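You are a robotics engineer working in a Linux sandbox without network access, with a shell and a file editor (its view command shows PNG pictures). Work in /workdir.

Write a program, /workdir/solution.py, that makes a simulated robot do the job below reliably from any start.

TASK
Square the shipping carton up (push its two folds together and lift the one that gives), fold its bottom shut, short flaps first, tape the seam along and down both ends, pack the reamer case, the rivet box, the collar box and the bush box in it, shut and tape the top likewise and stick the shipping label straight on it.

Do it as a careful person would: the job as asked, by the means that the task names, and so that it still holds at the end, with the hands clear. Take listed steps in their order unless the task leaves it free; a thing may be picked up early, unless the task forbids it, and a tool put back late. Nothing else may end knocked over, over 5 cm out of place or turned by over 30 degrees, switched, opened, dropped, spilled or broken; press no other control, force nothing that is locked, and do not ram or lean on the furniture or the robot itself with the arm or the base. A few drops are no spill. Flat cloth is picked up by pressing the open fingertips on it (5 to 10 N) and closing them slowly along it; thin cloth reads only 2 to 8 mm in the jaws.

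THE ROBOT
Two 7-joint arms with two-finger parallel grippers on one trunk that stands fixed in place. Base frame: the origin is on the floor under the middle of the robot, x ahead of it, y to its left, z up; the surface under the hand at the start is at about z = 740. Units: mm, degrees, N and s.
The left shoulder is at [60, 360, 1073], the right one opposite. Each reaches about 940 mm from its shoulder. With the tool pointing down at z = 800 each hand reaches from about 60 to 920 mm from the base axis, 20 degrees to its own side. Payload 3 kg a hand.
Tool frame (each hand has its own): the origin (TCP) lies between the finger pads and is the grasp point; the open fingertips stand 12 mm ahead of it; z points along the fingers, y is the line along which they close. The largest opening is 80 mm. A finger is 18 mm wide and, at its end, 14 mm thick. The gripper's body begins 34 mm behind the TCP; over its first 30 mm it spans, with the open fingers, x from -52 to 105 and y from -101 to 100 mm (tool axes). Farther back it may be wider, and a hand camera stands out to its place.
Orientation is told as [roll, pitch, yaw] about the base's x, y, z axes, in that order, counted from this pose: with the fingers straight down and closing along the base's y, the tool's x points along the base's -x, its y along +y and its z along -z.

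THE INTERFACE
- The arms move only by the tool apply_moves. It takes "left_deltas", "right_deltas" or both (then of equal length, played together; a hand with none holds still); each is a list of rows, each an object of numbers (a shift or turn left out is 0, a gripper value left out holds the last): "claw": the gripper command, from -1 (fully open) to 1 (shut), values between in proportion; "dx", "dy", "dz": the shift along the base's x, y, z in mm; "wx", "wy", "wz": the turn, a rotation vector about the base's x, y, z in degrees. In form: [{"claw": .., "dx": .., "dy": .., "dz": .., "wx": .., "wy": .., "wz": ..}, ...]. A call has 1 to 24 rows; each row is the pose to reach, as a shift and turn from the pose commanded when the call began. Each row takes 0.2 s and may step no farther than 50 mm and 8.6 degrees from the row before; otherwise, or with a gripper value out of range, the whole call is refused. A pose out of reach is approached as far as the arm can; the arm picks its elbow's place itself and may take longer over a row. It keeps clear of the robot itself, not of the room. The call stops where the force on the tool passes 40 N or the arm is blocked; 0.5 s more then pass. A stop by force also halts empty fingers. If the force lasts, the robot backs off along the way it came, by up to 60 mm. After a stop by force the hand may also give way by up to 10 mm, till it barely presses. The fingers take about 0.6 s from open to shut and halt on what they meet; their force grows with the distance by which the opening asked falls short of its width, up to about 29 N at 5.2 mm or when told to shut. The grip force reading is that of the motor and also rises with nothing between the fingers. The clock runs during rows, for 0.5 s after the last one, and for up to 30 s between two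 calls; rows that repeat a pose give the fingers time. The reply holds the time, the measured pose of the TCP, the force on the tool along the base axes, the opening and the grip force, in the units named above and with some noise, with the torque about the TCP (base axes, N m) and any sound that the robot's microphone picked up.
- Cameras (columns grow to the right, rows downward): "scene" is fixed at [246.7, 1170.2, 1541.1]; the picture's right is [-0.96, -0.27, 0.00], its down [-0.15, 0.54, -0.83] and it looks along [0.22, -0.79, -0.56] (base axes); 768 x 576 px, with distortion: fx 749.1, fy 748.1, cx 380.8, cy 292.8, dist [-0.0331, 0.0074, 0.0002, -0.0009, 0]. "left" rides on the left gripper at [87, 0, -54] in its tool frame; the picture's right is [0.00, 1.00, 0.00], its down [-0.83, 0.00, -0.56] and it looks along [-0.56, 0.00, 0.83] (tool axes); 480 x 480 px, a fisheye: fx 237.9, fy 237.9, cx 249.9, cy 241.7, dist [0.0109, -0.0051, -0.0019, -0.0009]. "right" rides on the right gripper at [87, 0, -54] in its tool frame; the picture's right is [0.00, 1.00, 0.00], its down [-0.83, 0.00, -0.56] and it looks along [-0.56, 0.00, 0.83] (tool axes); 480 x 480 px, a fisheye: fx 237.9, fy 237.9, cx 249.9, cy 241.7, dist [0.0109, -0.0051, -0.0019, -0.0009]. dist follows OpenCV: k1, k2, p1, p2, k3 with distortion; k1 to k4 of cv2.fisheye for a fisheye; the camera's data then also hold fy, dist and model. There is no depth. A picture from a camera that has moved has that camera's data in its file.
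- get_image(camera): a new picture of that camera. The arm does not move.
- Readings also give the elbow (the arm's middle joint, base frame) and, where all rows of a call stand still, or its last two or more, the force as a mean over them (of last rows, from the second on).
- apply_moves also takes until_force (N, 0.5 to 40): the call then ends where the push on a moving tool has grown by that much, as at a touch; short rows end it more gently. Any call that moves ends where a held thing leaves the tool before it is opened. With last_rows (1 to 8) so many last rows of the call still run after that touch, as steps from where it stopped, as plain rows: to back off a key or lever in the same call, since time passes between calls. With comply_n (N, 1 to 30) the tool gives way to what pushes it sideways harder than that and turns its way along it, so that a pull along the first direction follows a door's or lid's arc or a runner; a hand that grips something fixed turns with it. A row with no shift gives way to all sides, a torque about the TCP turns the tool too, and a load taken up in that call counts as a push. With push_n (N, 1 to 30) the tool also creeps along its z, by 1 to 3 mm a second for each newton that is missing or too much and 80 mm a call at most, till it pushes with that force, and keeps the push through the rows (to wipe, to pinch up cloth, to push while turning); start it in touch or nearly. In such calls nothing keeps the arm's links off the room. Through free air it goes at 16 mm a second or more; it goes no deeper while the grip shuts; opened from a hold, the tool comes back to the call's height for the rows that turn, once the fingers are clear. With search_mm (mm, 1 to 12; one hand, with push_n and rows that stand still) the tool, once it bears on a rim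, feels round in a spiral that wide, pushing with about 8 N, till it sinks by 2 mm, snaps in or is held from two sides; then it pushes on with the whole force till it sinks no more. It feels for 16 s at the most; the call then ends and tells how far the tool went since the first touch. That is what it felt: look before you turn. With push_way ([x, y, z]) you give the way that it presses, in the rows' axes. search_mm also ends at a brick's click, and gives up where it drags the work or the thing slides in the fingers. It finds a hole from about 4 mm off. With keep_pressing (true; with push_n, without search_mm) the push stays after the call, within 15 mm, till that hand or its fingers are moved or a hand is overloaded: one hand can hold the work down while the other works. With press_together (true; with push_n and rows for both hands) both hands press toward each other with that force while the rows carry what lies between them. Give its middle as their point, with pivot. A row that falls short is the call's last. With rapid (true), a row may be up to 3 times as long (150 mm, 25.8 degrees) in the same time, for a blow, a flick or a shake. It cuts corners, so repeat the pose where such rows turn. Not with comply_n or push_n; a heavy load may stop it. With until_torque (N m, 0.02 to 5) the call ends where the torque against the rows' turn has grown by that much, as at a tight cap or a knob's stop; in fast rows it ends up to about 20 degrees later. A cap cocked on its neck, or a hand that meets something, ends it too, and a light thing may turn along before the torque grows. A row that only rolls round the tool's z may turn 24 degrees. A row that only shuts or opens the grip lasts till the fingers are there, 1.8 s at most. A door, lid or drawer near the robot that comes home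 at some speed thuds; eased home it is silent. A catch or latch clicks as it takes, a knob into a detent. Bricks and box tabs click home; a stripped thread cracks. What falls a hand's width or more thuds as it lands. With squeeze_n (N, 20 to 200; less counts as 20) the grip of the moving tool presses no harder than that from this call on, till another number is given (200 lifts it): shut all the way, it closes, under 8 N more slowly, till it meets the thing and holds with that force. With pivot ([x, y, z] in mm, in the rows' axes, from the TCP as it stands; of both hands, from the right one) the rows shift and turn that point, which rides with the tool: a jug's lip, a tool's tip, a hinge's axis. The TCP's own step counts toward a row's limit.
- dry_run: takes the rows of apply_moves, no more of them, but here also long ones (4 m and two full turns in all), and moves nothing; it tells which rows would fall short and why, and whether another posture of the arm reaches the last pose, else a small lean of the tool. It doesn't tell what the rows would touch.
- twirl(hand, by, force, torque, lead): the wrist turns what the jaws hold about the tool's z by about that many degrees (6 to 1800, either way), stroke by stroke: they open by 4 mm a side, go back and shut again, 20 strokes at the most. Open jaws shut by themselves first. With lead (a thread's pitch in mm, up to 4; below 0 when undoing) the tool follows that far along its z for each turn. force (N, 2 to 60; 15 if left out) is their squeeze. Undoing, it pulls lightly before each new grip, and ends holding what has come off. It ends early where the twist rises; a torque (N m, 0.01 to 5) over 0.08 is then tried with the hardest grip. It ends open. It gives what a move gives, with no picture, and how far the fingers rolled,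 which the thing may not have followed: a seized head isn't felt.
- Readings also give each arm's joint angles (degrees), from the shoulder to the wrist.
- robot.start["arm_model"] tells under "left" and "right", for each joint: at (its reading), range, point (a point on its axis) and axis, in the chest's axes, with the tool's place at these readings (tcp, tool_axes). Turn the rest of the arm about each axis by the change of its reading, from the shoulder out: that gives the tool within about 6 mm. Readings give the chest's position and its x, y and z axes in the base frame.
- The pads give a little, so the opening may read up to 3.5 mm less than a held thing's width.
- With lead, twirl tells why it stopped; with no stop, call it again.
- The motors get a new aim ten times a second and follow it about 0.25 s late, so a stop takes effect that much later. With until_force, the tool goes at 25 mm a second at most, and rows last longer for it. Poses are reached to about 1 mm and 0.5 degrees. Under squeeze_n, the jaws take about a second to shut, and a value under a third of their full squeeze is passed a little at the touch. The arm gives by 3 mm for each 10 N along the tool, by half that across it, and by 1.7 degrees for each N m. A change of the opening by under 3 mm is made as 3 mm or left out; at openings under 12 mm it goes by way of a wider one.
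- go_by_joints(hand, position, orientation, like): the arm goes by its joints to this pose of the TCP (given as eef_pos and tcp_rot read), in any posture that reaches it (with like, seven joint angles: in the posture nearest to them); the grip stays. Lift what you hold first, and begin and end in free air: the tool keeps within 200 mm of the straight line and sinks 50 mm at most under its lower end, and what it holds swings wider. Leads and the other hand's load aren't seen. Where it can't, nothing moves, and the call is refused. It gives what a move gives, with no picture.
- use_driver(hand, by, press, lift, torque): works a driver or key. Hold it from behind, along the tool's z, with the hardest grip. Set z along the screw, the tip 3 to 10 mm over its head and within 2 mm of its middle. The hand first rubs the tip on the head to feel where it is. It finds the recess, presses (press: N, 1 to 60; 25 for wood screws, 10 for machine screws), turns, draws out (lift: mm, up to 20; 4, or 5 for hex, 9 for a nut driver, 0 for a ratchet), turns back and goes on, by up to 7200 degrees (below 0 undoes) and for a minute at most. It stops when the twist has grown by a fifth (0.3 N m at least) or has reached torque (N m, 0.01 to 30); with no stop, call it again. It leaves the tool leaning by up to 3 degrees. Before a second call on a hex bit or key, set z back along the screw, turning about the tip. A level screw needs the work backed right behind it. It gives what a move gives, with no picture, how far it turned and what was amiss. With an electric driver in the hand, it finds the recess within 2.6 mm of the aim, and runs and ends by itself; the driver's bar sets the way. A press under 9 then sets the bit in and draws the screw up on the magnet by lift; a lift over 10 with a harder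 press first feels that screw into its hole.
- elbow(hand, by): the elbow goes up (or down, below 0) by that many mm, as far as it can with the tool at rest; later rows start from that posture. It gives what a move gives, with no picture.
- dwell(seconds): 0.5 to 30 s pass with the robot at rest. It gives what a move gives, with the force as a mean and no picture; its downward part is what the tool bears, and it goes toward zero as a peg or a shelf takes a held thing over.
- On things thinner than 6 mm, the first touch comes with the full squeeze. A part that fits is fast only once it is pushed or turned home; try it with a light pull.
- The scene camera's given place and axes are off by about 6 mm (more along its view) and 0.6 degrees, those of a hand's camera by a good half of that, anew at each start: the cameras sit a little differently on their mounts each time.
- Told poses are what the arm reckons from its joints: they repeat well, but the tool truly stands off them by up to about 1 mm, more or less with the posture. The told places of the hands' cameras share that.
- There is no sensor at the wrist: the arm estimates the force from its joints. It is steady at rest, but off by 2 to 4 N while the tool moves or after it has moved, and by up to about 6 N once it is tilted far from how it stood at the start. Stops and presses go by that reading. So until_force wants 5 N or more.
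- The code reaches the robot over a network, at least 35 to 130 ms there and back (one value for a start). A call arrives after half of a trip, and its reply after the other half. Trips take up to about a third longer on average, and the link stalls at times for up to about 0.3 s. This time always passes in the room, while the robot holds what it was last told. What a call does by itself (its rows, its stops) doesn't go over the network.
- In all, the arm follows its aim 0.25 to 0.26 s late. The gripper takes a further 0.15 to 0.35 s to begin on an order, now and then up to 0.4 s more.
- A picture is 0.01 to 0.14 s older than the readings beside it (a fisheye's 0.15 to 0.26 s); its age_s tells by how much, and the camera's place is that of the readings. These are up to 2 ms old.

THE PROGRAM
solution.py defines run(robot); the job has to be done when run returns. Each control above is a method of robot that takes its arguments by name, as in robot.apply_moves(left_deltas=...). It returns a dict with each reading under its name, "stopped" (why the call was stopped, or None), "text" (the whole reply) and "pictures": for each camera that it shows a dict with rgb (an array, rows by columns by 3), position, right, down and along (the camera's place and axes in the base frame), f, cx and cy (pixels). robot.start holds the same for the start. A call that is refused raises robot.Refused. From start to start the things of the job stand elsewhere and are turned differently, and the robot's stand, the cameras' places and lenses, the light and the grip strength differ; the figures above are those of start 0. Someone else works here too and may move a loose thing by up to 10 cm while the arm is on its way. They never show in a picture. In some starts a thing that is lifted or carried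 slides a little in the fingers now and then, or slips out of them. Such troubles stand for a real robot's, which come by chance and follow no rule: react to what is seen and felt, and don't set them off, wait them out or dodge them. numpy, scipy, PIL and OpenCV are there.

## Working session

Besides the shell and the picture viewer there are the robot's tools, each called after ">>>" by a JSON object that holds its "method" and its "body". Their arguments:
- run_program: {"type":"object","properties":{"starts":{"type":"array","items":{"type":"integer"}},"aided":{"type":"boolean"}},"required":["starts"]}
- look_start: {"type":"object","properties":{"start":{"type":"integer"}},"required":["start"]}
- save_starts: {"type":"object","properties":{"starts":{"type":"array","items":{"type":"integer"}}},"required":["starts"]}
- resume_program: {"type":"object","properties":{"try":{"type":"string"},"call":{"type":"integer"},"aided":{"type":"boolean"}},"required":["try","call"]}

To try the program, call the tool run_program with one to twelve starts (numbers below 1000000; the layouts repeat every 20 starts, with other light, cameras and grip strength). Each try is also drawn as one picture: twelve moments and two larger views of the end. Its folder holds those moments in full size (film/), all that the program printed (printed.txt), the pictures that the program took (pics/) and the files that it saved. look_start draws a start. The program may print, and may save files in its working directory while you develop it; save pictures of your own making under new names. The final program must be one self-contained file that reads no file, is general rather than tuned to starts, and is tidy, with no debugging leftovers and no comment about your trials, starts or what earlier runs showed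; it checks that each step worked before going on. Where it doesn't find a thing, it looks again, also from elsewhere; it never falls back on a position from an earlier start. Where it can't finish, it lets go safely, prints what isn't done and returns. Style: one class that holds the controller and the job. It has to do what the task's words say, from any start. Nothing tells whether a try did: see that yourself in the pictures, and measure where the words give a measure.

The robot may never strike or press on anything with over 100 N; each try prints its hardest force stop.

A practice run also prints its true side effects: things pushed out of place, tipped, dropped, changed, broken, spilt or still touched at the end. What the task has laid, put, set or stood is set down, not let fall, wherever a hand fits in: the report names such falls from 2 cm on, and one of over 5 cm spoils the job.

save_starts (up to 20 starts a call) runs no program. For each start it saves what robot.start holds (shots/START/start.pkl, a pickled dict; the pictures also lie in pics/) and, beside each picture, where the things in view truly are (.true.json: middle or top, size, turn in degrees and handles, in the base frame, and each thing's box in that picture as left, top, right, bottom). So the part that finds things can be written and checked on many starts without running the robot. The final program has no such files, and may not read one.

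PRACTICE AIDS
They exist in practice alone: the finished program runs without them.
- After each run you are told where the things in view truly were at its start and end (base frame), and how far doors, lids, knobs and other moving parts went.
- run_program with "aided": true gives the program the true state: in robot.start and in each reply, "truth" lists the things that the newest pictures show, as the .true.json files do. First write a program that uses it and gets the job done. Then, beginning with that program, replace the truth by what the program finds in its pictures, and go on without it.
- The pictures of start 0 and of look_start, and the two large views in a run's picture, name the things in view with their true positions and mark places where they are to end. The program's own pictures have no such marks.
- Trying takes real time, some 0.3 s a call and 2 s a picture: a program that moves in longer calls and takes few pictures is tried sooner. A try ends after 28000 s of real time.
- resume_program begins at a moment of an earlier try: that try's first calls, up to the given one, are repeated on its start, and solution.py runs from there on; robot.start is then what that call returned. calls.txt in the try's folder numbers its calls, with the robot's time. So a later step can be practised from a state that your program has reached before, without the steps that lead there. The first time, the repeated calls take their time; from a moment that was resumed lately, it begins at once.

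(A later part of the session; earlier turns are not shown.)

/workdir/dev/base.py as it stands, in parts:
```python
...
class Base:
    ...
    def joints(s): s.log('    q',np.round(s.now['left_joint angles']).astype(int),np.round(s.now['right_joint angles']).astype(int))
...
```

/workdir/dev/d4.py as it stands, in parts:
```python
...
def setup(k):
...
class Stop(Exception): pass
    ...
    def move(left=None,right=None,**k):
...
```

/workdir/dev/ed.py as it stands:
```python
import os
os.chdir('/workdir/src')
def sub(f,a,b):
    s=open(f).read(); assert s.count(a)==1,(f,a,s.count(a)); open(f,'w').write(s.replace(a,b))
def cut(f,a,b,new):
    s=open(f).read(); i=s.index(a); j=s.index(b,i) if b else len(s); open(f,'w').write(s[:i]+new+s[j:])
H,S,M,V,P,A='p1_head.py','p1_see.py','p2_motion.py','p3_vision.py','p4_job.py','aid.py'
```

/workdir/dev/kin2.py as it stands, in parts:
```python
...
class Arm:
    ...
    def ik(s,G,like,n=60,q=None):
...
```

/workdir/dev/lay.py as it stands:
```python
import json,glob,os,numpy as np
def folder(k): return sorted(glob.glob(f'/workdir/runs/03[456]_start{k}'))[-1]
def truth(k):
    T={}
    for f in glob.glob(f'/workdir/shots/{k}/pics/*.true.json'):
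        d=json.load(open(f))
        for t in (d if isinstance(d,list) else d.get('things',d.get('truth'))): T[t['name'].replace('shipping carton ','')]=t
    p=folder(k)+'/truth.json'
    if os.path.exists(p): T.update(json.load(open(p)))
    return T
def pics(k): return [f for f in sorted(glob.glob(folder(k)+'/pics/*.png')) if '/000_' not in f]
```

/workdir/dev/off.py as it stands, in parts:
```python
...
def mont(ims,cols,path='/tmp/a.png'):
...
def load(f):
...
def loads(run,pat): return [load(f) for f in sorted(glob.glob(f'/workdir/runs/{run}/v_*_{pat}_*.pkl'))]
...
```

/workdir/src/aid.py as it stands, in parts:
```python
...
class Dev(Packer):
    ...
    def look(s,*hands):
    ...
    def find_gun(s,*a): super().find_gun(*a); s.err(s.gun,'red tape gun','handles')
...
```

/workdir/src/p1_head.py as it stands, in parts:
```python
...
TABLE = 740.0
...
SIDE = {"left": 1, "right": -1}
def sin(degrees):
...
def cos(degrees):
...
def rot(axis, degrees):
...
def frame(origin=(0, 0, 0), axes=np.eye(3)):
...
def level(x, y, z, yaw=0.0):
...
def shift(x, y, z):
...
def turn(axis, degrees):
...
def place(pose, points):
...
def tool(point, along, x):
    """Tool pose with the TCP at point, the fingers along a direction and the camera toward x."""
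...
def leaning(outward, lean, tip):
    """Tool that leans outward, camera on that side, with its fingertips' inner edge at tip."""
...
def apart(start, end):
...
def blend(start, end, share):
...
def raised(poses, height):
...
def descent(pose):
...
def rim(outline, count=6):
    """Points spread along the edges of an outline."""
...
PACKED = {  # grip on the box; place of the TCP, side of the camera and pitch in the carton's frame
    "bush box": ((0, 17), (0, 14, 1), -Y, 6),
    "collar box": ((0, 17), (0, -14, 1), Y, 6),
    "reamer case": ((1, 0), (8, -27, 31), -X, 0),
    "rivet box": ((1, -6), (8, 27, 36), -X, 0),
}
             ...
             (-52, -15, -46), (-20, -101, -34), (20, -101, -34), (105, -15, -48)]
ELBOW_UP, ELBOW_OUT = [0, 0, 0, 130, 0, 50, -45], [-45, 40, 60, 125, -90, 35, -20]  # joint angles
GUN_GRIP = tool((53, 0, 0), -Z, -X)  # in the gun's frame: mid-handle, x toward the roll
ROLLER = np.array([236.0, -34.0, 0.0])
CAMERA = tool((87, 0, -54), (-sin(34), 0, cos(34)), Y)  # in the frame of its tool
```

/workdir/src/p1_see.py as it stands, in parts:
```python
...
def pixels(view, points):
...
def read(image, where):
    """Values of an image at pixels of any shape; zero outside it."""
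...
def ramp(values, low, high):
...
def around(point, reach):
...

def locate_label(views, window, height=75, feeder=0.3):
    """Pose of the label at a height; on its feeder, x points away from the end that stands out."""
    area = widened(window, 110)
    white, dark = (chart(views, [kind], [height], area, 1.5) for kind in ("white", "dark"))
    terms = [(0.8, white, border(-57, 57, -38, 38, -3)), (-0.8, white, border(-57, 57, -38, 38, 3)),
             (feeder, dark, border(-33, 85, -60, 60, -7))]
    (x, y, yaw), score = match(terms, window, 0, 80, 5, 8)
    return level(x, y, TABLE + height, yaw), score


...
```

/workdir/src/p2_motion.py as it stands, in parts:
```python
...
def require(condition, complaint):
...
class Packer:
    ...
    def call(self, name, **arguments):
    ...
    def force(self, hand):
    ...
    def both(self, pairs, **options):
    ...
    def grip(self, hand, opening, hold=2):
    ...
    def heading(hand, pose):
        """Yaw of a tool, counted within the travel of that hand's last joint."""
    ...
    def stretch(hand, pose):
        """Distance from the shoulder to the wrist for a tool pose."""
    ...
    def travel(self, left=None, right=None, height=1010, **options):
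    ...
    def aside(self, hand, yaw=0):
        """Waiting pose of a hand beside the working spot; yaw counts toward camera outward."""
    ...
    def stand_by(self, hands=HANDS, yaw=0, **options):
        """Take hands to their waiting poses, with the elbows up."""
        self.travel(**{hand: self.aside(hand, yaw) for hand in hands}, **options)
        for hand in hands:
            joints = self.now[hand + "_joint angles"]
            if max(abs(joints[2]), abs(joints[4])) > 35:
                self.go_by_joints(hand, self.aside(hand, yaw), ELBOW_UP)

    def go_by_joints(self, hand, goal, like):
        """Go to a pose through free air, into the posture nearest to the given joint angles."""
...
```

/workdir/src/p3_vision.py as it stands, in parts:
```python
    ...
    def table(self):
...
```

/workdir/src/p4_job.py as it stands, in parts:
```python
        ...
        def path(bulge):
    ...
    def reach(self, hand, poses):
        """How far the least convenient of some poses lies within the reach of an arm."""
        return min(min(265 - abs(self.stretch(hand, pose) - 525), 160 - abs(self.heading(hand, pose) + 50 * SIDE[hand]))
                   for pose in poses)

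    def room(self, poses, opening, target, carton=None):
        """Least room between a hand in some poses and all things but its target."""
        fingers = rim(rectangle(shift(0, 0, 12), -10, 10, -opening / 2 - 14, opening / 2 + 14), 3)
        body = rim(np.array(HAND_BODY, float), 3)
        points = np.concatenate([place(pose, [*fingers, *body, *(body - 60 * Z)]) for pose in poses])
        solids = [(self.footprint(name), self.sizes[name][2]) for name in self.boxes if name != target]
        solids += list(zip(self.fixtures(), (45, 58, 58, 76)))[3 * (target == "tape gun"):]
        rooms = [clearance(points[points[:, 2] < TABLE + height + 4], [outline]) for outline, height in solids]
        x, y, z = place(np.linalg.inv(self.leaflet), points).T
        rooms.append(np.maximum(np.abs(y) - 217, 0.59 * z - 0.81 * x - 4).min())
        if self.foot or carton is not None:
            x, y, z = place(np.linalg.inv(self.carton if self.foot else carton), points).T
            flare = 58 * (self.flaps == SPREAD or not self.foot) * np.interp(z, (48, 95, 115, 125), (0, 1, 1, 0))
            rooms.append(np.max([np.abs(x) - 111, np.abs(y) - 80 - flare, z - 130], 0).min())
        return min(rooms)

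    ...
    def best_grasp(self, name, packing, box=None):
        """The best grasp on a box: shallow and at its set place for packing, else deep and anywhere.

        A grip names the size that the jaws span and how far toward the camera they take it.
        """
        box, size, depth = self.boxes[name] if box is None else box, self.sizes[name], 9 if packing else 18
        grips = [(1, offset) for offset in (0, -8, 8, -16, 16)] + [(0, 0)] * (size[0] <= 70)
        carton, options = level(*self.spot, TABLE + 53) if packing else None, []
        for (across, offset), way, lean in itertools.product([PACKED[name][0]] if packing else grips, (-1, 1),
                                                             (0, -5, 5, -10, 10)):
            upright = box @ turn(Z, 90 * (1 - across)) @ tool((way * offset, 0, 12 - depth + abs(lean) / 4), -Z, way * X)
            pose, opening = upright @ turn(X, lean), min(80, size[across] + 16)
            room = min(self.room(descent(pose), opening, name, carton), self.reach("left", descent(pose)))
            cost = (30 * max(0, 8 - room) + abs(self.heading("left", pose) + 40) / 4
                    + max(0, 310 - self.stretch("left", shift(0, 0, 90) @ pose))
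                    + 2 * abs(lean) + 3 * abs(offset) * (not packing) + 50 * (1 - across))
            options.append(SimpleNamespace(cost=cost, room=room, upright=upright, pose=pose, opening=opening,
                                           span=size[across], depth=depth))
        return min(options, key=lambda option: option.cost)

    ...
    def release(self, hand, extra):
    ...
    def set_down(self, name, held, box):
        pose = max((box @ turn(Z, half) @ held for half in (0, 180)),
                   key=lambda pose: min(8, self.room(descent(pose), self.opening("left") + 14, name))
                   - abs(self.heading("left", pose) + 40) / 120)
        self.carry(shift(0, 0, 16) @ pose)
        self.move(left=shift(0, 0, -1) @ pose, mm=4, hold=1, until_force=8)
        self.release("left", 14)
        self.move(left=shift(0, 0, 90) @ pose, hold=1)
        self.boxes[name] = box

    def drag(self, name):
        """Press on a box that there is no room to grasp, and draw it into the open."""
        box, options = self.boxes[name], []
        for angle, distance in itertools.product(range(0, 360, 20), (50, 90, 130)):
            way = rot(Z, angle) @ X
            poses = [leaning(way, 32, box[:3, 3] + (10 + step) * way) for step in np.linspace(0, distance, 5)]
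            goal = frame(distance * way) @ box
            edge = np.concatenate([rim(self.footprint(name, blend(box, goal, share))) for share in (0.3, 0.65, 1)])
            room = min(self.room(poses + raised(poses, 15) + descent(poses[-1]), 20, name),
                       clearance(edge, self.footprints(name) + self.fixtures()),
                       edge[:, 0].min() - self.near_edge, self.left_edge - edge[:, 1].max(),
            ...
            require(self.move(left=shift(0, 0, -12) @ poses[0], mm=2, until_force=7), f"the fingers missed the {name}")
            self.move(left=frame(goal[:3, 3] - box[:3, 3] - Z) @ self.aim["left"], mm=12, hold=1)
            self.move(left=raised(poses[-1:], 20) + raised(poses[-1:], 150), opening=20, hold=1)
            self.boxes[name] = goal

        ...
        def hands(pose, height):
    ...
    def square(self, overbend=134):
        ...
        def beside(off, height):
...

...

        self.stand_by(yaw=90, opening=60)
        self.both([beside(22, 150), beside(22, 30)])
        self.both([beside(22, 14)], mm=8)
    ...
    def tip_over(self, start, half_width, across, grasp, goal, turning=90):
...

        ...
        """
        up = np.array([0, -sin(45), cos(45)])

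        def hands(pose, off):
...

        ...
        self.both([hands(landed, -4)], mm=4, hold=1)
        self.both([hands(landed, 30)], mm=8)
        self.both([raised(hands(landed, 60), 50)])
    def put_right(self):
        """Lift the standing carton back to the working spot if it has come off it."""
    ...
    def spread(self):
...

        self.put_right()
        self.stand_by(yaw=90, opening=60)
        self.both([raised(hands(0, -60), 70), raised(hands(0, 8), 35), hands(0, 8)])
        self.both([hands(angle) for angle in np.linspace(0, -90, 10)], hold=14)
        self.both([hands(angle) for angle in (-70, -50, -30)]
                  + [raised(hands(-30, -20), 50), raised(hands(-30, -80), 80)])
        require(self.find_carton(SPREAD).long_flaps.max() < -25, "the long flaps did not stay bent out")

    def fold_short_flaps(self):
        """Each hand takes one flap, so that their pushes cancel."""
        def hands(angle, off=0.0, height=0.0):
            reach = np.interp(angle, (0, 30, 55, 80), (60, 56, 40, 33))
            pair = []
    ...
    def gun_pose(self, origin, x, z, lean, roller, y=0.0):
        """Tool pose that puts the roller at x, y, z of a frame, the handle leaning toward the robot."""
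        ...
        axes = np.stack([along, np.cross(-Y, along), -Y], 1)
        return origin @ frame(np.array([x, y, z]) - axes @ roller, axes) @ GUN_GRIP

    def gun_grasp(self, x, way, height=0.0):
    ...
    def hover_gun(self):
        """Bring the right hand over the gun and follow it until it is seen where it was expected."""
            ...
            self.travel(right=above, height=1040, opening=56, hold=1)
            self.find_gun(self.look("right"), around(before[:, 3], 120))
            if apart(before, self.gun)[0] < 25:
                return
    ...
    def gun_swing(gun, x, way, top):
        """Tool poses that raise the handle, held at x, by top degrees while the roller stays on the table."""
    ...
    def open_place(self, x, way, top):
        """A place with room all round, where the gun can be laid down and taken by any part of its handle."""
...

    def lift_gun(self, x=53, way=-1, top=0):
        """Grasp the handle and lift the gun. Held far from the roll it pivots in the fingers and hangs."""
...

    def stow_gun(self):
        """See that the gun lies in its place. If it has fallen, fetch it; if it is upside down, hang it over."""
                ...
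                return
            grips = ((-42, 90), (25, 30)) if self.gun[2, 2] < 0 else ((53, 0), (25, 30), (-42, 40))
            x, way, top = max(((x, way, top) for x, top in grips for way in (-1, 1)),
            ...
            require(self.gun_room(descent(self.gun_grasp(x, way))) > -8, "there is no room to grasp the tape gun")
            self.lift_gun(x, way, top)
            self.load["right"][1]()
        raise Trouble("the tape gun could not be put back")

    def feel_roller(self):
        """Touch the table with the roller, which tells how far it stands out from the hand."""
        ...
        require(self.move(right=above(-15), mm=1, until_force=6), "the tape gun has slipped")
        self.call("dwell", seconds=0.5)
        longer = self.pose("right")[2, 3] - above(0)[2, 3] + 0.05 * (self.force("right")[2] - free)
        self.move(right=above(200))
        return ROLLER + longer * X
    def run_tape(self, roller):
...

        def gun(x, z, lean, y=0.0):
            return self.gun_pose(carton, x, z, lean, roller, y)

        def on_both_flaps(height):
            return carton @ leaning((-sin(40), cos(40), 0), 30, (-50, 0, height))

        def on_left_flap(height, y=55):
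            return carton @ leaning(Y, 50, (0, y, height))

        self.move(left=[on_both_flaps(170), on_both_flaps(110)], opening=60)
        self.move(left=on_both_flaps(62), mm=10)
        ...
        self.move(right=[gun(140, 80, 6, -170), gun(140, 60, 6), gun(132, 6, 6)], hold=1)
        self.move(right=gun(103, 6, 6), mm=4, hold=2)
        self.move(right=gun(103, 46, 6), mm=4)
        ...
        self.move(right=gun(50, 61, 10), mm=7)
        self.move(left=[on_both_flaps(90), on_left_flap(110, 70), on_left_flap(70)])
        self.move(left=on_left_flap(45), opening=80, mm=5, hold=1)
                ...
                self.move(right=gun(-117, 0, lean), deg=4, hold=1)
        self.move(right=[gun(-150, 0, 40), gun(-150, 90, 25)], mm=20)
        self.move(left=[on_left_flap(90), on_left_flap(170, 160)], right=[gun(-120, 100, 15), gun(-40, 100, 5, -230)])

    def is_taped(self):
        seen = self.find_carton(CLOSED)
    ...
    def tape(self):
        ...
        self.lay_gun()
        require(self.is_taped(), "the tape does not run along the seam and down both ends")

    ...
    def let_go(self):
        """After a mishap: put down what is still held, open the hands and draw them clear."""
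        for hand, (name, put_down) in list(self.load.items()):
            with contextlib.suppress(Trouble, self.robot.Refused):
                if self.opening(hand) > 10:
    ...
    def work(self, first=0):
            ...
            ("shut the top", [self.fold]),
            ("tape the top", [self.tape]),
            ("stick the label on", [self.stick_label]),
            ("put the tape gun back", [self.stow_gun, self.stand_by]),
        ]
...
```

```bash
cd /workdir/dev; cat > m1.py <<'E'
from off import *
V=loads('047_start24','gunheld')+[v for v in loads('051_start33','mishap') if v.d['n']==494]
for v in V:
    T=v.d['tool']; t=v.T['red tape gun']; print(v.d['n'],place(np.linalg.inv(T),t['handles'][0]), 'mount',v.d['mount'][:3,3])
    xs=np.arange(-40,40,2)
    px=pixels(v,place(T,[(x,0,-15) for x in xs])); c=read(v.colours,px)
    print(' '.join(f"{x}:{a:.2f}/{l:.1f}" for x,a,l in zip(xs,c[:,0]-c[:,1],c[:,2])))
    print(px[[0,10,20,39]].round().tolist(), pixels(v,place(T,[(100,0,-15),(110,0,-15)])))
ims=[cv2.resize(v.rgb[270:450,160:340],None,fx=3,fy=3,interpolation=cv2.INTER_CUBIC)*1.5 for v in V]
mont(ims,3)
E
python3 m1.py
```

```text
137 [49.24  0.54  0.01] mount [-3.23 -2.96  3.17]
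-40:0.09/-1.5 -38:0.08/-1.5 -36:0.08/-1.6 -34:0.10/-1.6 -32:0.10/-1.7 -30:0.12/-1.8 -28:0.11/-1.8 -26:0.08/-1.9 -24:0.08/-2.0 -22:0.23/-1.7 -20:0.33/-1.2 -18:0.38/-1.2 -16:0.39/-1.3 -14:0.36/-1.3 -12:0.34/-1.3 -10:0.38/-1.3 -8:0.42/-1.3 -6:0.45/-1.2 -4:0.55/-1.2 -2:0.56/-1.2 0:0.57/-1.2 2:0.62/-1.2 4:0.63/-1.2 6:0.70/-1.2 8:0.74/-1.2 10:0.74/-1.2 12:0.70/-1.2 14:0.78/-1.1 16:0.79/-1.2 18:0.86/-1.1 20:0.89/-1.1 22:0.86/-1.0 24:0.93/-1.0 26:0.91/-1.0 28:0.94/-1.0 30:0.93/-0.9 32:0.98/-0.9 34:0.96/-0.9 36:0.96/-0.9 38:0.99/-0.8
[[255.0, 412.0], [255.0, 401.0], [256.0, 386.0], [260.0, 332.0]] [[268.5   21.89]
 [267.93 -33.37]]
314 [49.23  0.25 -0.54] mount [-3.23 -2.96  3.17]
-40:0.10/-1.5 -38:0.10/-1.5 -36:0.10/-1.5 -34:0.09/-1.6 -32:0.11/-1.6 -30:0.12/-1.7 -28:0.10/-1.7 -26:0.11/-1.8 -24:0.20/-1.9 -22:0.23/-1.7 -20:0.31/-1.2 -18:0.41/-1.2 -16:0.39/-1.2 -14:0.36/-1.2 -12:0.35/-1.2 -10:0.39/-1.2 -8:0.43/-1.3 -6:0.46/-1.2 -4:0.55/-1.2 -2:0.56/-1.2 0:0.60/-1.1 2:0.64/-1.2 4:0.66/-1.1 6:0.67/-1.1 8:0.69/-1.1 10:0.71/-1.1 12:0.77/-1.1 14:0.79/-1.1 16:0.79/-1.1 18:0.76/-1.0 20:0.86/-1.0 22:0.88/-1.0 24:0.88/-1.0 26:0.91/-1.0 28:0.94/-0.9 30:0.92/-0.9 32:0.94/-0.9 34:0.95/-0.8 36:0.97/-0.8 38:0.98/-0.8
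[[255.0, 412.0], [256.0, 401.0], [257.0, 386.0], [261.0, 333.0]] [[270.24  23.58]
 [269.63 -32.12]]
494 [-53.31  -5.3    1.07] mount [2.08 2.39 2.69]
-40:0.43/-1.4 -38:0.39/-1.3 -36:0.46/-1.3 -34:0.53/-1.4 -32:0.52/-1.4 -30:0.51/-1.4 -28:0.44/-1.4 -26:0.53/-1.4 -24:0.59/-1.4 -22:0.50/-1.4 -20:0.44/-1.4 -18:0.58/-1.4 -16:0.57/-1.5 -14:0.59/-1.5 -12:0.54/-1.4 -10:0.44/-1.4 -8:0.56/-1.4 -6:0.62/-1.4 -4:0.58/-1.4 -2:0.64/-1.5 0:0.56/-1.5 2:0.79/-1.4 4:0.78/-1.5 6:0.77/-1.5 8:0.70/-1.5 10:0.85/-1.3 12:0.91/-1.1 14:0.87/-0.9 16:0.80/-0.8 18:0.55/-0.3 20:0.79/-0.6 22:0.71/-0.4 24:0.86/-0.6 26:0.86/-0.6 28:0.87/-0.6 30:0.91/-0.6 32:0.88/-0.6 34:0.94/-0.7 36:0.92/-0.7 38:0.95/-0.7
[[245.0, 399.0], [245.0, 386.0], [244.0, 367.0], [243.0, 302.0]] [[241.41   0.24]
 [242.27 -44.07]]
```

View /tmp/a.png

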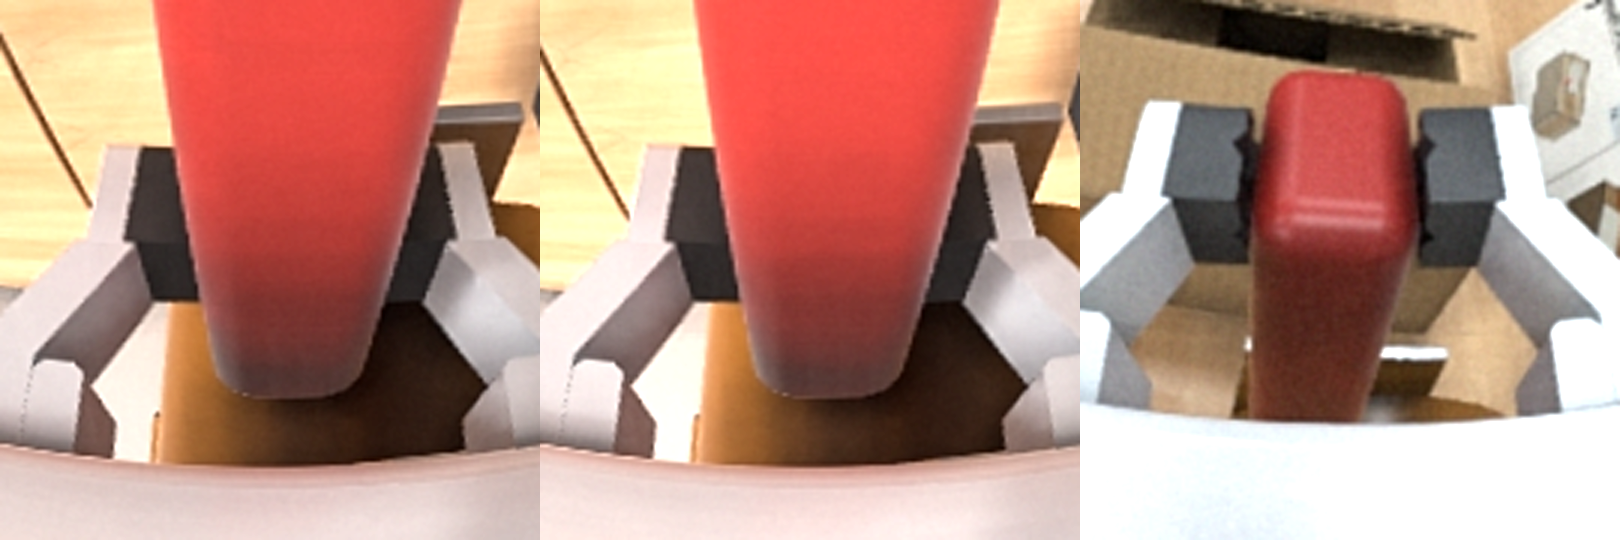

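```bash
cd /workdir; f(){ sed -n "$2" runs/$1/log.txt | sed 's/M\[[^]]*\]//g; s/  */ /g; s/\[ /[/g; s/stops so far.*//' | grep -v "let_go\|PIC\|find_carton\|CARTON" | cut -c1-215; echo; }; f 051_start23 1,12p | grep "SEEN\|SURV";  f 051_start23 13,56p; f 051_start23 258,275p;  f 051_start23 325,340p
```

```text
 SEEN shipping carton [402.9 21.8 740. ] -90.2 fit [0.72] err [0.9 1.8] -0.2 tilt 0
 SEEN red tape gun [318.7 -441.7 769. ] 2.0 fit [0.67] err [1.7 0.3] 2.0 tilt 0
 SEEN shipping label [628.8 -333.5 815. ] 0.0 fit [0.41] err [1.8 1.5] 0.0 tilt 0
 SEEN rivet box [388.5 288.5 776. ] 80.0 fit [0.61] err [-0.5 2.5] 0.0 tilt 0
 SEEN collar box [239.3 348. 776. ] -81.8 fit [0.41] err [-3.7 3. ] 0.2 tilt 0
 SEEN bush box [594. 277. 774.] -84.3 fit [0.57] err [2. 3.] -0.3 tilt 0
 SEEN reamer case [592. 122. 764.] 66.6 fit [0.5] err [0. 2.] -0.4 tilt 0
 SURVEY spot [525. 46.5] edges 212.0 520.0 leaflet [689. 18.4]
STEP square #9
#10 t=22.8 stand_by L [480 387 1060] [0 0 0] F[-1 1 2] o80 Q[-8 -21 4 143 2 58 -5] R [480 -293 1060] [0 0 0] F[0 0 0] o80 Q[2 -21 6 142 3 58 7] 
 SEEN rivet box [388.2 287.7 776. ] 79.4 fit [0.71] err [-0.8 1.7] -0.6 tilt 0
 SEEN collar box [240.5 346.5 776. ] -83.4 fit [0.48] err [-2.5 1.5] -1.4 tilt 0
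 SEEN bush box [592.8 274. 774. ] -84.6 fit [0.65] err [0.8 0. ] -0.6 tilt 0
 SEEN reamer case [590. 121.2 764. ] 66.6 fit [0.7] err [-2. 1.2] -0.4 tilt 0
#13 t=26.1 hover R [420 -540 1100] [0 0 0] F[0 0 1] o80 Q[-11 -28 -14 142 -7 66 -21] 
#14 t=30.1 hover L [593 274 858] [0 0 -85] F[-1 1 0] o61 Q[0 19 9 130 -5 32 -72] 
 SEEN bush box [593.1 274.9 774. ] -84.6 fit [0.8] err [1.1 0.9] -0.6 tilt 0
#16 t=32.7 pick L [594 275 794] [0 0 -85] F[0 1 1] o61 Q[1 28 7 128 -7 25 -71] 
#17 t=34.7 pick L [593 275 768] [0 0 -85] F[0 2 1] o61 Q[2 31 6 127 -8 22 -70] 
#18 t=36.6 pick L [593 275 768] [0 0 -85] F[0 1 1] o45 Q[2 31 6 127 -8 22 -70] 
#19 t=37.8 pick L [593 275 812] [0 0 -85] F[1 2 -2] o45 Q[0 25 8 129 -7 27 -71] 
#20 t=41.3 set_down L [577 461 784] [0 0 0] F[-1 0 -1] o45 Q[-2 28 -8 131 10 22 -18] 
#21 t=43.1 set_down L [577 461 768] [0 0 0] F[-1 0 1] o45 Q[-3 30 -7 130 10 20 -18] 
#22 t=44.7 set_down L [577 462 767] [0 0 0] F[-1 0 1] o59 Q[-3 30 -7 130 10 20 -18] 
#23 t=46.2 set_down L [577 462 858] [0 0 0] F[-1 0 -1] o59 Q[0 17 -10 132 6 31 -15] 
 SEEN bush box [579.3 462.7 774. ] 0.0 fit [0.81] err [1.3 1.7] 0.0 tilt 0
#25 t=48.0 hover R [420 -540 1100] [0 0 0] F[0 0 0] o80 Q[-11 -28 -14 141 -7 66 -21] 
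#26 t=52.1 hover L [590 121 848] [0 0 -113] F[1 1 0] o56 Q[8 26 16 120 -12 35 -81] 
 SEEN reamer case [593.5 121.7 764. ] 66.6 fit [0.87] err [1.5 1.7] -0.4 tilt 0
#28 t=54.7 pick L [593 122 783] [0 0 -113] F[-2 1 -1] o56 Q[10 34 13 118 -16 29 -79] 
#29 t=56.7 pick L [594 122 757] [0 0 -113] F[-1 2 0] o56 Q[12 38 11 117 -15 26 -79] 
#30 t=58.6 pick L [594 122 758] [0 0 -113] F[0 2 1] o40 Q[12 38 11 117 -15 26 -79] 
#31 t=59.8 pick L [593 122 802] [0 0 -113] F[1 2 0] o40 Q[10 32 13 119 -14 31 -80] 
#32 t=63.9 set_down L [442 461 774] [0 0 0] F[-3 1 0] o40 Q[-6 18 -6 154 12 8 -23] 
#33 t=65.7 set_down L [443 462 758] [0 0 0] F[0 -1 4] o40 Q[-8 21 -4 154 13 6 -24] 
#34 t=67.3 set_down L [442 461 757] [0 0 0] F[0 -1 2] o54 Q[-8 21 -4 154 13 5 -24] 
#35 t=68.8 set_down L [442 462 848] [0 0 0] F[0 0 1] o54 Q[-1 2 -14 157 1 20 -16] 
 SEEN reamer case [445.5 462. 764. ] 0.0 fit [0.89] err [1.5 1. ] 0.0 tilt 0
#37 t=70.6 hover R [420 -540 1100] [0 0 0] F[1 0 1] o80 Q[-11 -28 -14 141 -7 66 -21] 
#38 t=76.8 drag L [333 380 941] [0 -32 -160] F[0 2 0] o80 Q[36 -23 -46 155 -7 72 -159] 
#39 t=77.7 drag L [333 380 941] [0 -32 -160] F[0 2 1] o80 Q[36 -23 -46 155 -7 72 -159] 
 SEEN collar box [242.5 347. 776. ] -83.7 fit [0.51] err [-0.5 2. ] -1.7 tilt 0
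#41 t=80.5 drag L [249 349 805] [0 -32 -160] F[0 0 2] o20 Q[44 -3 -48 172 11 41 -173] 
#42 t=83.2 drag L [249 350 791] [0 -32 -160] F[1 1 2] o20 Q[46 4 -45 171 21 39 -180] stopped in row 10 (left hand): the force on the tool changed by as much as was asked; the commanded pose now lies on the row's lin
#43 t=84.2 drag L [256 352 791] [0 -32 -160] F[1 1 1] o20 Q[45 4 -45 170 21 40 -181] stopped in row 3 (left hand): the force on the tool passed its limit at 40 N (the readings are from after the stop); the commanded
MISHAP stopped in row 3 (left hand): the force on the tool passed its limit at 40 N (the readings are from after the stop)

STEP ('collar box',) #252
#253 t=561.1 pack R [420 -540 1100] [0 0 0] F[0 1 0] o60 Q[4 -30 -27 141 -14 67 -14] 
#254 t=562.6 hover R [420 -540 1100] [0 0 0] F[0 1 0] o60 Q[4 -30 -27 141 -14 67 -14] 
#255 t=568.1 hover L [400 281 1040] [-3 3 -90] F[0 0 1] o80 Q[143 46 -133 152 31 70 -104] 
#256 t=571.8 hover L [344 381 872] [-10 0 -172] F[-2 0 0] o80 Q[132 32 -115 174 41 32 -196] 
 SEEN collar box [246.6 348.2 776. ] -87.0 fit [0.53] err [-1.4 0.2] -2.0 tilt 0
#258 t=573.6 hover R [420 -540 1100] [0 0 0] F[0 0 0] o60 Q[4 -30 -27 141 -14 67 -14] 
#259 t=577.1 drag L [339 382 941] [0 -32 -160] F[0 1 1] o80 Q[117 25 -125 153 23 77 -188] 
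 SEEN collar box [246.6 349.4 776. ] -84.6 fit [0.55] err [-1.4 1.4] 0.4 tilt 0
#261 t=580.1 drag L [254 352 805] [0 -32 -160] F[1 1 0] o20 Q[103 4 -103 171 21 43 -181] 
#262 t=582.7 drag L [254 351 791] [0 -32 -160] F[-1 0 3] o20 Q[103 -9 -112 171 -2 38 -165] stopped in row 10 (left hand): the force on the tool changed by as much as was asked; the commanded pose now lies on the row
#263 t=585.1 drag L [339 382 790] [0 -32 -160] F[-1 0 0] o20 Q[113 -20 -127 155 -16 46 -157] 
#264 t=586.9 drag L [340 382 940] [0 -32 -160] F[-1 -1 2] o20 Q[114 27 -121 153 25 78 -190] 
#265 t=588.4 hover R [420 -540 1100] [0 0 0] F[0 0 0] o60 Q[4 -30 -27 141 -14 67 -14] 
#266 t=591.6 hover L [349 380 871] [-10 0 -177] F[0 0 1] o80 Q[130 32 -112 173 43 31 -202] 
 SEEN collar box [249.7 351.5 776. ] -87.4 fit [0.54] err [-3.3 1.5] -2.4 tilt 0
#268 t=593.4 hover R [420 -540 1100] [0 0 0] F[0 0 1] o60 Q[4 -30 -27 141 -14 67 -14] 
#269 t=596.9 drag L [343 385 941] [0 -32 -160] F[0 0 0] o80 Q[115 26 -123 152 23 77 -189] 

#321 t=707.6 pack R [420 -540 1100] [0 0 0] F[0 2 1] o80 Q[-14 -28 -11 142 -6 65 -22] 
#322 t=709.0 hover R [420 -540 1100] [0 0 0] F[0 2 1] o80 Q[-14 -28 -11 142 -6 65 -22] 
#323 t=714.8 hover L [327 385 870] [0 0 2] F[0 1 -1] o80 Q[-57 -49 75 174 70 51 -47] 
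 SEEN collar box [263.1 356.5 776. ] -89.0 fit [0.93] err [0.1 0.5] -0.0 tilt 0
#325 t=716.5 hover R [420 -540 1100] [0 0 0] F[0 0 0] o80 Q[-14 -28 -11 142 -6 65 -22] 
#326 t=722.9 drag L [318 377 941] [0 -32 -160] F[-1 0 0] o80 Q[-44 -23 38 157 18 75 -183] 
#327 t=723.7 drag L [318 377 941] [0 -32 -160] F[0 0 0] o80 Q[-44 -23 38 157 18 75 -183] 
 SEEN collar box [262.3 357.7 776. ] -88.4 fit [0.58] err [-0.7 1.7] 0.6 tilt 0
#329 t=726.2 drag L [271 360 806] [0 -32 -160] F[0 1 1] o20 Q[-46 1 42 168 12 43 -175] 
#330 t=728.8 drag L [271 359 791] [0 -32 -160] F[0 -1 2] o20 Q[-46 6 40 168 6 39 -172] stopped in row 10 (left hand): the force on the tool changed by as much as was asked; the commanded pose now lies on the row's l
#331 t=730.7 drag L [318 377 790] [0 -32 -160] F[-2 3 2] o20 Q[-46 12 35 159 -1 43 -168] 
#332 t=732.5 drag L [318 377 940] [0 -32 -160] F[-1 1 2] o20 Q[-43 -23 36 157 18 75 -183] 
#333 t=734.0 hover R [420 -540 1100] [0 0 0] F[0 1 1] o80 Q[-14 -28 -11 142 -6 65 -22] 
#334 t=736.7 hover L [327 375 882] [5 -5 -176] F[-1 -1 -1] o80 Q[-38 -30 44 174 40 42 -209] left hand out of reach, approached as far as the arm can: row 7 (row 7: joint 4, 7 at its end (1 is at the shoulder); short
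MISHAP a pose is out of reach
```

```bash
cd /workdir; cp -r src src_051; cd dev; cat > e52.py <<'E'
from ed import *
# postures
sub(H,"ELBOW_UP, ELBOW_OUT = [0, 0, 0, 130, 0, 50, -45], [-45, 40, 60, 125, -90, 35, -20]  # joint angles",
 "ELBOW_UP, ELBOW_OUT = [0, -20, 0, 140, 0, 60, -50], [-45, 40, 60, 125, -90, 35, -20]  # joint angles")
sub(M,"""            if max(abs(joints[2]), abs(joints[4])) > 35:
                self.go_by_joints(hand, self.aside(hand, yaw), ELBOW_UP)
""","""            if max(abs(joints[2]), abs(joints[4])) > 35:
                with contextlib.suppress(self.robot.Refused):
                    self.go_by_joints(hand, self.aside(hand, yaw), ELBOW_UP[:6] + [-yaw])
""")
# tip over
sub(P,"""        up = np.array([0, -sin(45), cos(45)])
""","""        up = rot(X, 0.39 * turning) @ Z
""")
cut(P,"""        self.stand_by(yaw=90, opening=60)
        self.both([raised(hands(start, 45), 60)""","""        self.both([hands(landed, 30)], mm=8)""",
'''        self.stand_by(yaw=90, opening=52)
        self.both([raised(hands(start, 45), 60), hands(start, 30)])
        self.both([hands(start, 10)], mm=10, hold=2)
        free = self.force("right") - self.force("left")
        for off in (-4, -6, -8):
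            self.both([hands(start, off)], mm=2.5, hold=2)
            pinch = (self.force("right") - self.force("left") - free) @ start[:3, 0] / 2
            if pinch > 7:
                break
        require(pinch > 4, "the hands found no hold on the carton")
        self.both([hands(pose, off) for pose in path], mm=15, hold=1)
        landed = shift(0, 0, -9.5) @ path[-1]
        self.both([hands(landed, off)], mm=4, hold=1)
''')
# reach, grasps
cut(P,"        return min(min(265 -","    def room(",'''        return min(min(250 - abs(self.stretch(hand, pose) - 545), 125 - abs(self.heading(hand, pose) + 45 * SIDE[hand]))
                   for pose in poses)

''')
cut(P,"        for (across, offset), way, lean in itertools","            options.append(SimpleNamespace(cost",
'''        grips, pitches = ([PACKED[name][0]], [0]) if packing else (grips, (0, 18, 35))
        for (across, offset), way, pitch, lean in itertools.product(grips, (-1, 1), pitches, (0, -5, 5, -10, 10)):
            upright = box @ turn(Z, 90 * (1 - across)) @ tool((way * offset, 0, 12 - depth + abs(lean) / 4), -Z, way * X)
            pose, upright = upright @ turn(X, lean) @ turn(Y, pitch), upright @ turn(Y, pitch)
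            opening = min(80, size[across] + 16)
            room = min(self.room(descent(pose), opening, name, carton), self.reach("left", descent(pose)))
            cost = (30 * max(0, 8 - room) + abs(self.heading("left", pose) + 40) / 4
                    + max(0, 320 - self.stretch("left", shift(0, 0, 90) @ pose))
                    + 2 * abs(lean) + pitch + 3 * abs(offset) * (not packing) + 50 * (1 - across))
''')
sub(P,"""                   key=lambda pose: min(8, self.room(descent(pose), self.opening("left") + 14, name))
                   - abs""","""                   key=lambda pose: min(8, self.room(descent(pose), self.opening("left") + 14, name),
                                        self.reach("left", descent(pose)))
                   - abs""")
sub(P,"""            self.move(left=frame(goal[:3, 3] - box[:3, 3] - Z) @ self.aim["left"], mm=12, hold=1)
""","""            self.move(left=self.aim["left"], hold=3, push_n=9, push_way=[0, 0, -1])
            self.move(left=frame(goal[:3, 3] - box[:3, 3]) @ self.aim["left"], mm=10, push_n=9, push_way=[0, 0, -1])
            self.aim["left"] = self.pose("left")
""")
# let go
sub(P,'''        for hand, (name, put_down) in list(self.load.items()):
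''','''        self.call("dwell", seconds=0.5)
        for hand, (name, put_down) in list(self.load.items()):
''')
E
python3 e52.py; python3 d4.py 2>&1 | cut -c1-200
```

```text
0 ['col 53', 'rea 11'] | pack room [45, 46, 38, 43] [] 1.9s
1 ['rea 71', 'riv 46'] | pack room [80, 12, 49, 80] [] 2.1s
2 ['col 19', 'riv 91'] | pack room [16, 54, 17, 42] [] 2.0s
3 ['bus 32', 'rea 24', 'col 10'] | pack room [41, 21, 18, 80] [] 3.5s
4 ['bus 60', 'riv 38', 'col 45'] | pack room [74, 21, 18, 6] [] 3.1s
5 ['col 92', 'rea 45', 'riv 92'] | pack room [20, 34, 81, 22] [] 2.9s
6 ['col 24', 'riv 32', 'bus 96', 'rea 28'] | pack room [69, 21, 18, 20] [] 4.6s
7 ['riv 98', 'rea 39'] | pack room [25, 76, 9, 80] [] 1.8s
8 ['bus 36', 'rea 33', 'riv 64'] | pack room [32, 21, 20, 80] [] 3.3s
9 ['rea 72'] | pack room [13, 17, 9, 80] [] 1.0s
10 ['col 55'] | pack room [33, 34, 61, 74] [] 1.1s
11 ['bus 40'] | pack room [86, 13, 80, 44] [] 1.0s
12 ['riv 46', 'col 69'] | pack room [69, 24, 6, 63] [] 1.9s
13 ['bus 66', 'rea 59', 'riv 11'] | pack room [80, 44, 20, 80] [] 3.4s
14 ['rea 38', 'bus 43', 'col 23', 'riv 11'] | pack room [39, 34, 20, 20] [] 4.4s
15 ['riv 49', 'bus 29', 'rea 39'] | pack room [20, 56, 24, 20] [] 3.5s
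16 ['rea 15'] | pack room [36, 15, 45, 41] [] 1.1s
17 ['col 48', 'bus 33', 'rea 13', 'riv 93'] | pack room [20, 21, 18, 20] [] 4.2s
18 ['bus 27', 'riv 71', 'rea 10'] | pack room [80, 18, 20, 80] [] 3.4s
19 ['rea 45'] | pack room [21, 42, 23, 74] [] 1.1s
```

```bash
cd /workdir/dev; cat > e53.py <<'E'
from ed import *
sub(H,'''GUN_GRIP = tool((53, 0, 0), -Z, -X)  # in the gun's frame: mid-handle, x toward the roll
''','''GUN_GRIP = 53  # in the gun's frame, which lies mid-handle with x toward the roll
GUN_OUTLINE = ((-60, 0), (77, -30), (248, -46), (248, 30), (187, 80), (77, 80))
''')
sub(S,'''def locate_label(''','''def held_at(view, hand_pose):
    """Where the fingers hold the gun: its handle's end comes into their camera's view if it has slid."""
    xs = np.arange(103)
    where = pixels(view, place(hand_pose, [[(x, y, 13 * np.sign(87 - x)) for y in (-6, 0, 6)] for x in xs]))
    bare = (read(view.kinds["red"], where).max(1) < 0.3) & (where[:, 1, 1] > 3)
    return xs[bare][0] - 62 if bare.any() else GUN_GRIP


def locate_label(''')
sub(P,"axes @ roller, axes) @ GUN_GRIP","axes @ roller, axes) @ tool((GUN_GRIP, 0, 0), -Z, -X)")
sub(P,'''            self.find_gun(self.look("right"), around(before[:, 3], 120))
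''','''            views = self.look("right")
            self.find_gun(views, around(before[:, 3], 120))
            label, fit = locate_label(views, around(self.label[:, 3], 120))
            self.label = label if fit > 0.35 else self.label
''')
cut(P,"    def lift_gun(","    def stow_gun(",'''    def grasp_gun(self, pose, put_down):
        self.travel(right=shift(0, 0, 60) @ pose, height=950, opening=50)
        require(not self.move(right=pose, mm=5, hold=1, until_force=10), "the fingers missed the tape gun")
        require(abs(self.grip("right", 0, 4) - 22) < 3, "the fingers did not close on the tape gun")
        self.load["right"] = "tape gun", put_down

    def release_gun(self, pose, gun):
        self.move(right=shift(0, 0, -1) @ pose, mm=4, hold=1, until_force=12)
        self.release("right", 34)
        self.move(right=shift(0, 0, 150) @ pose)
        self.gun = gun

    def shift_gun(self, x, way, top):
        """Carry a fallen gun to its place, or into the open if it cannot be held there as for taping.

        Held far from the roll it pivots in the fingers; hung upright, it can be laid on its other side.
        """
        side = way if top < 90 else -way
        goal = self.gun_home if (x, way) == (GUN_GRIP, -1) else self.open_place(x, side, top)
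        up, down = self.gun_swing(self.gun, x, way, top), self.gun_swing(goal, x, side, top)
        height = 100 if self.gun[1, 3] < self.carton[1, 3] - 150 else self.foot + 135

        def put_down():
            above = shift(0, 0, height) @ down[-1]
            if top:
                self.move(right=frame(above[:3, 3], self.aim["right"][:3, :3]))
            self.travel(right=above, height=0, mm=40, deg=8)
            self.move(right=down[:0:-1] if top else raised(down, 15), mm=25)
            self.release_gun(down[0], goal)

        self.grasp_gun(up[0], put_down)
        self.move(right=up + raised(up[-1:], 30) + raised(up[-1:], height), mm=25)
        put_down()

''')
sub(P,'''            self.lift_gun(x, way, top)
            self.load["right"][1]()
''','''            self.shift_gun(x, way, top)
''')
sub(P,"else ((53, 0), (25, 30), (-42, 40))","else ((GUN_GRIP, 0), (25, 30), (-42, 40))")
cut(P,"    def feel_roller(","        def gun(x, z, lean",'''    def beside_carton(self, height):
        """Tool pose that holds the gun upright beside the carton, its roller at a height over the table."""
        return self.gun_pose(self.carton, 0, 11 + height - self.foot, 10, ROLLER, -160)

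    def gun_way(self, x):
        """Tool poses that swing the gun, held at x, from its place to beside the carton, low over what lies there."""
        held = tool((x, 0, 0), -Z, -X)
        lying, upright = self.gun_home @ held, self.beside_carton(0) @ shift(GUN_GRIP - x, 0, 0)
        shape = np.concatenate([rim(np.array([(*corner, z) for corner in GUN_OUTLINE]), 4) for z in (-29, 29)])
        poses, heights = [], []
        for share in np.linspace(0, 1, 16):
            poses.append(frame(blend(lying, upright, share ** 2)[:3, 3], blend(lying, upright, share)[:3, :3]))
            points = place(poses[-1] @ np.linalg.inv(held), shape)
            off = np.abs(place(np.linalg.inv(self.label), points)[:, :2] - (15, 0)) - (72, 61)
            floor = TABLE + 14 + 78 * ramp(-off.max(1), -45, -15)
            heights.append((floor - points[:, 2]).max())
        return [shift(0, 0, height) @ pose for height, pose in zip(heights, poses)]

    def gun_grip(self):
        return held_at(*self.look("right"), self.pose("right"))

    def return_gun(self):
        """Swing the gun back into its place, by wherever it is held now."""
        x = self.gun_grip()
        way = self.gun_way(x)
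        at_carton = self.aim["right"][1, 3] > way[-1][1, 3] + 40
        self.travel(right=way[-1], height=at_carton * (way[-1][2, 3] + self.foot + 110))
        self.move(right=way[::-1], mm=45)
        self.release_gun(self.gun_grasp(x, -1), self.gun_home)

    def feel_roller(self):
        """Touch the table with the roller, which tells how far it stands out from the hand."""
        self.move(right=self.beside_carton(9), hold=2)
        free = self.force("right")[2]
        require(self.move(right=self.beside_carton(-12), mm=1, until_force=6), "the tape gun has slipped")
        self.call("dwell", seconds=0.5)
        longer = self.pose("right")[2, 3] - self.beside_carton(0)[2, 3] + 0.05 * (self.force("right")[2] - free)
        return ROLLER + longer * X

    def on_both_flaps(self, height):
        return self.carton @ leaning((-sin(40), cos(40), 0), 30, (-50, 0, height))

    def run_tape(self, roller):
        """Up the far wall, along the seam, down the near wall, and tilt the gun to cut."""
        carton = self.carton

''')
cut(P,"        def on_both_flaps(height):","        def on_left_flap","")
cut(P,"        self.move(left=[on_both_flaps(170)","        self.move(right=gun(103, 6, 6)",'''        self.move(right=[gun(30, 40 - self.foot, 10, -160), gun(136, 6, 6, -130), gun(132, 6, 6)], hold=1)
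        require(self.gun_grip() == GUN_GRIP, "the tape gun has slid in the fingers")
''')
sub(P,"[on_both_flaps(90), on_left_flap(110, 70)","[self.on_both_flaps(90), on_left_flap(110, 70)")
cut(P,"        self.move(right=[gun(-150, 0, 40)","    def is_taped",'''        self.move(right=[gun(-150, 0, 40), gun(-150, 80, 25)], mm=25)
        self.move(left=[on_left_flap(90), on_left_flap(170, 160)],
                  right=[gun(-110, 85, 15, -50), gun(-20, 60, 10, -160)])

''')
cut(P,"        self.put_right()\n        self.stand_by(yaw=50)\n        self.hover_gun()","        require(self.is_taped()",'''        self.put_right()
        self.stand_by(yaw=50)
        self.hover_gun()
        self.gun_home = self.gun
        self.move(left=[self.on_both_flaps(170), self.on_both_flaps(110)], opening=60)
        self.move(left=self.on_both_flaps(62), mm=10)
        self.move(left=self.on_both_flaps(45), mm=3, hold=1)
        self.grasp_gun(self.gun_grasp(GUN_GRIP, -1), self.return_gun)
        self.move(right=self.gun_way(GUN_GRIP), mm=45)
        self.run_tape(self.feel_roller())
        self.return_gun()
''')
sub(P,'''("tape the top", [self.tape]),
            ("stick the label on", [self.stick_label]),
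            ("put the tape gun back", [self.stow_gun, self.stand_by]),''','''("tape the top", [self.tape, self.stow_gun]),
            ("stick the label on", [self.stick_label, self.stand_by]),''')
E
python3 e53.py; cat > g4.py <<'E'
from kin2 import *
A=Arm('right')
for k in range(20):
    s=setup(k); s.gun_home=s.gun; s.foot=126; s.carton=level(*s.spot,TABLE+126); out=[]
    for x in (53,-45):
        way=s.gun_way(x); q=np.array([0,0,0,140,0,40,0.]); m=99; em=0
        for p in way:
            q,e,P=A.ik(p,[0,0,0,130,0,60,-45],25,q); m=min(m,np.minimum(q-A.rng[:,0],A.rng[:,1]-q).min()); em=max(em,e)
        out.append(f"margin {m:.0f} err {em:.0f} q {q.astype(int)}")
        if x==53:
            low=[int(place(p@np.linalg.inv(tool((x,0,0),-Z,-X)),ROLLER)[2]-TABLE) for p in way]
            steps=sum(math.ceil(max(apart(a,b)[0]/45,apart(a,b)[1]/8)) for a,b in zip(way,way[1:]))
    print(k,low[::2],steps,out)
E
python3 g4.py; cat > m1.py <<'E'
from off import *
V=loads('047_start24','gunheld')+[v for v in loads('051_start33','mishap') if v.d['n']==494]
for v in V: print(held_at(v,v.d['tool']))
E
python3 m1.py
```

```text
0 [93, 75, 62, 47, 45, 41, 36, 30] 30 ['margin 30 err 0 q [ -6  28  24 123  98  72  17]', 'margin 13 err 0 q [  1  12  17 128 102  75  27]']
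1 [80, 63, 47, 47, 45, 41, 36, 30] 15 ['margin 24 err 0 q [ -1  21  23 134 105  73  12]', 'margin 6 err 0 q [  8   3  14 139 108  75  23]']
2 [121, 113, 106, 108, 84, 59, 36, 30] 30 ['margin 23 err 0 q [-12  24  14 127  87  84  18]', 'margin 8 err 0 q [ -5   8   5 133  89  88  27]']
3 [121, 97, 91, 96, 91, 88, 79, 31] 17 ['margin 3 err 0 q [ -9  20  14 133  92  83  15]', 'margin 0 err 193 q [  0   4   5 139  94  86  26]']
4 [43, 46, 47, 47, 49, 90, 69, 31] 19 ['margin 29 err 0 q [ -9  22  15 130  91  82  16]', 'margin 12 err 0 q [ -1   6   6 136  94  85  26]']
5 [54, 45, 47, 47, 45, 41, 36, 31] 15 ['margin 36 err 0 q [-13  24  13 127  86  85  18]', 'margin 18 err 0 q [ -5   8   5 133  88  89  27]']
6 [121, 95, 87, 96, 91, 88, 79, 31] 17 ['margin 14 err 0 q [-13  24  13 127  86  85  18]', 'margin 0 err 15 q [ -5   8   5 133  88  89  27]']
7 [121, 92, 94, 87, 61, 50, 36, 31] 17 ['margin 26 err 0 q [-13  24  13 127  86  85  18]', 'margin 10 err 0 q [ -5   8   5 133  88  89  27]']
8 [103, 68, 68, 85, 64, 59, 36, 30] 30 ['margin 9 err 0 q [ -5  21  19 133  98  77  14]', 'margin 0 err 87 q [  4   4  10 138 101  80  25]']
9 [43, 45, 47, 47, 45, 41, 36, 31] 15 ['margin 22 err 0 q [-13  24  13 127  86  85  18]', 'margin 6 err 0 q [ -5   8   5 133  88  89  27]']
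10 [120, 76, 63, 80, 71, 60, 36, 31] 15 ['margin 19 err 0 q [-11  24  16 128  90  82  18]', 'margin 2 err 0 q [ -2   8   7 133  93  86  27]']
11 [43, 45, 47, 47, 45, 41, 36, 31] 16 ['margin 34 err 0 q [-13  24  13 127  86  85  18]', 'margin 16 err 0 q [ -5   8   5 133  88  89  27]']
12 [47, 46, 47, 47, 45, 62, 36, 31] 16 ['margin 26 err 0 q [-13  24  13 127  86  85  18]', 'margin 11 err 0 q [ -5   8   5 133  88  89  27]']
13 [86, 70, 53, 47, 45, 41, 36, 30] 15 ['margin 3 err 0 q [ -7  18  14 137  93  83  14]', 'margin 0 err 205 q [  2   1   4 142  95  85  25]']
14 [121, 93, 83, 93, 69, 48, 36, 30] 30 ['margin 5 err 0 q [ -4  15  14 141  96  83  12]', 'margin 0 err 111 q [  6  -2   3 147  98  84  24]']
15 [121, 96, 90, 96, 91, 88, 79, 31] 17 ['margin 4 err 0 q [ -9  20  14 133  91  83  15]', 'margin 0 err 178 q [  0   4   5 139  93  86  26]']
16 [121, 96, 90, 88, 62, 51, 36, 31] 15 ['margin 23 err 0 q [-13  24  13 127  86  85  18]', 'margin 7 err 0 q [ -5   8   5 133  88  89  27]']
17 [43, 46, 47, 47, 45, 41, 36, 30] 19 ['margin 9 err 0 q [ -4  15  14 141  96  83  12]', 'margin 0 err 32 q [  6  -2   3 147  98  84  24]']
18 [43, 46, 47, 47, 67, 62, 36, 31] 17 ['margin 5 err 0 q [-10  21  13 132  90  84  16]', 'margin 0 err 138 q [ -1   4   4 138  92  87  26]']
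19 [69, 46, 47, 47, 45, 41, 36, 31] 15 ['margin 9 err 0 q [ -9  20  13 134  91  83  15]', 'margin 0 err 96 q [  0   3   4 140  93  86  25]']
53
53
-51
```

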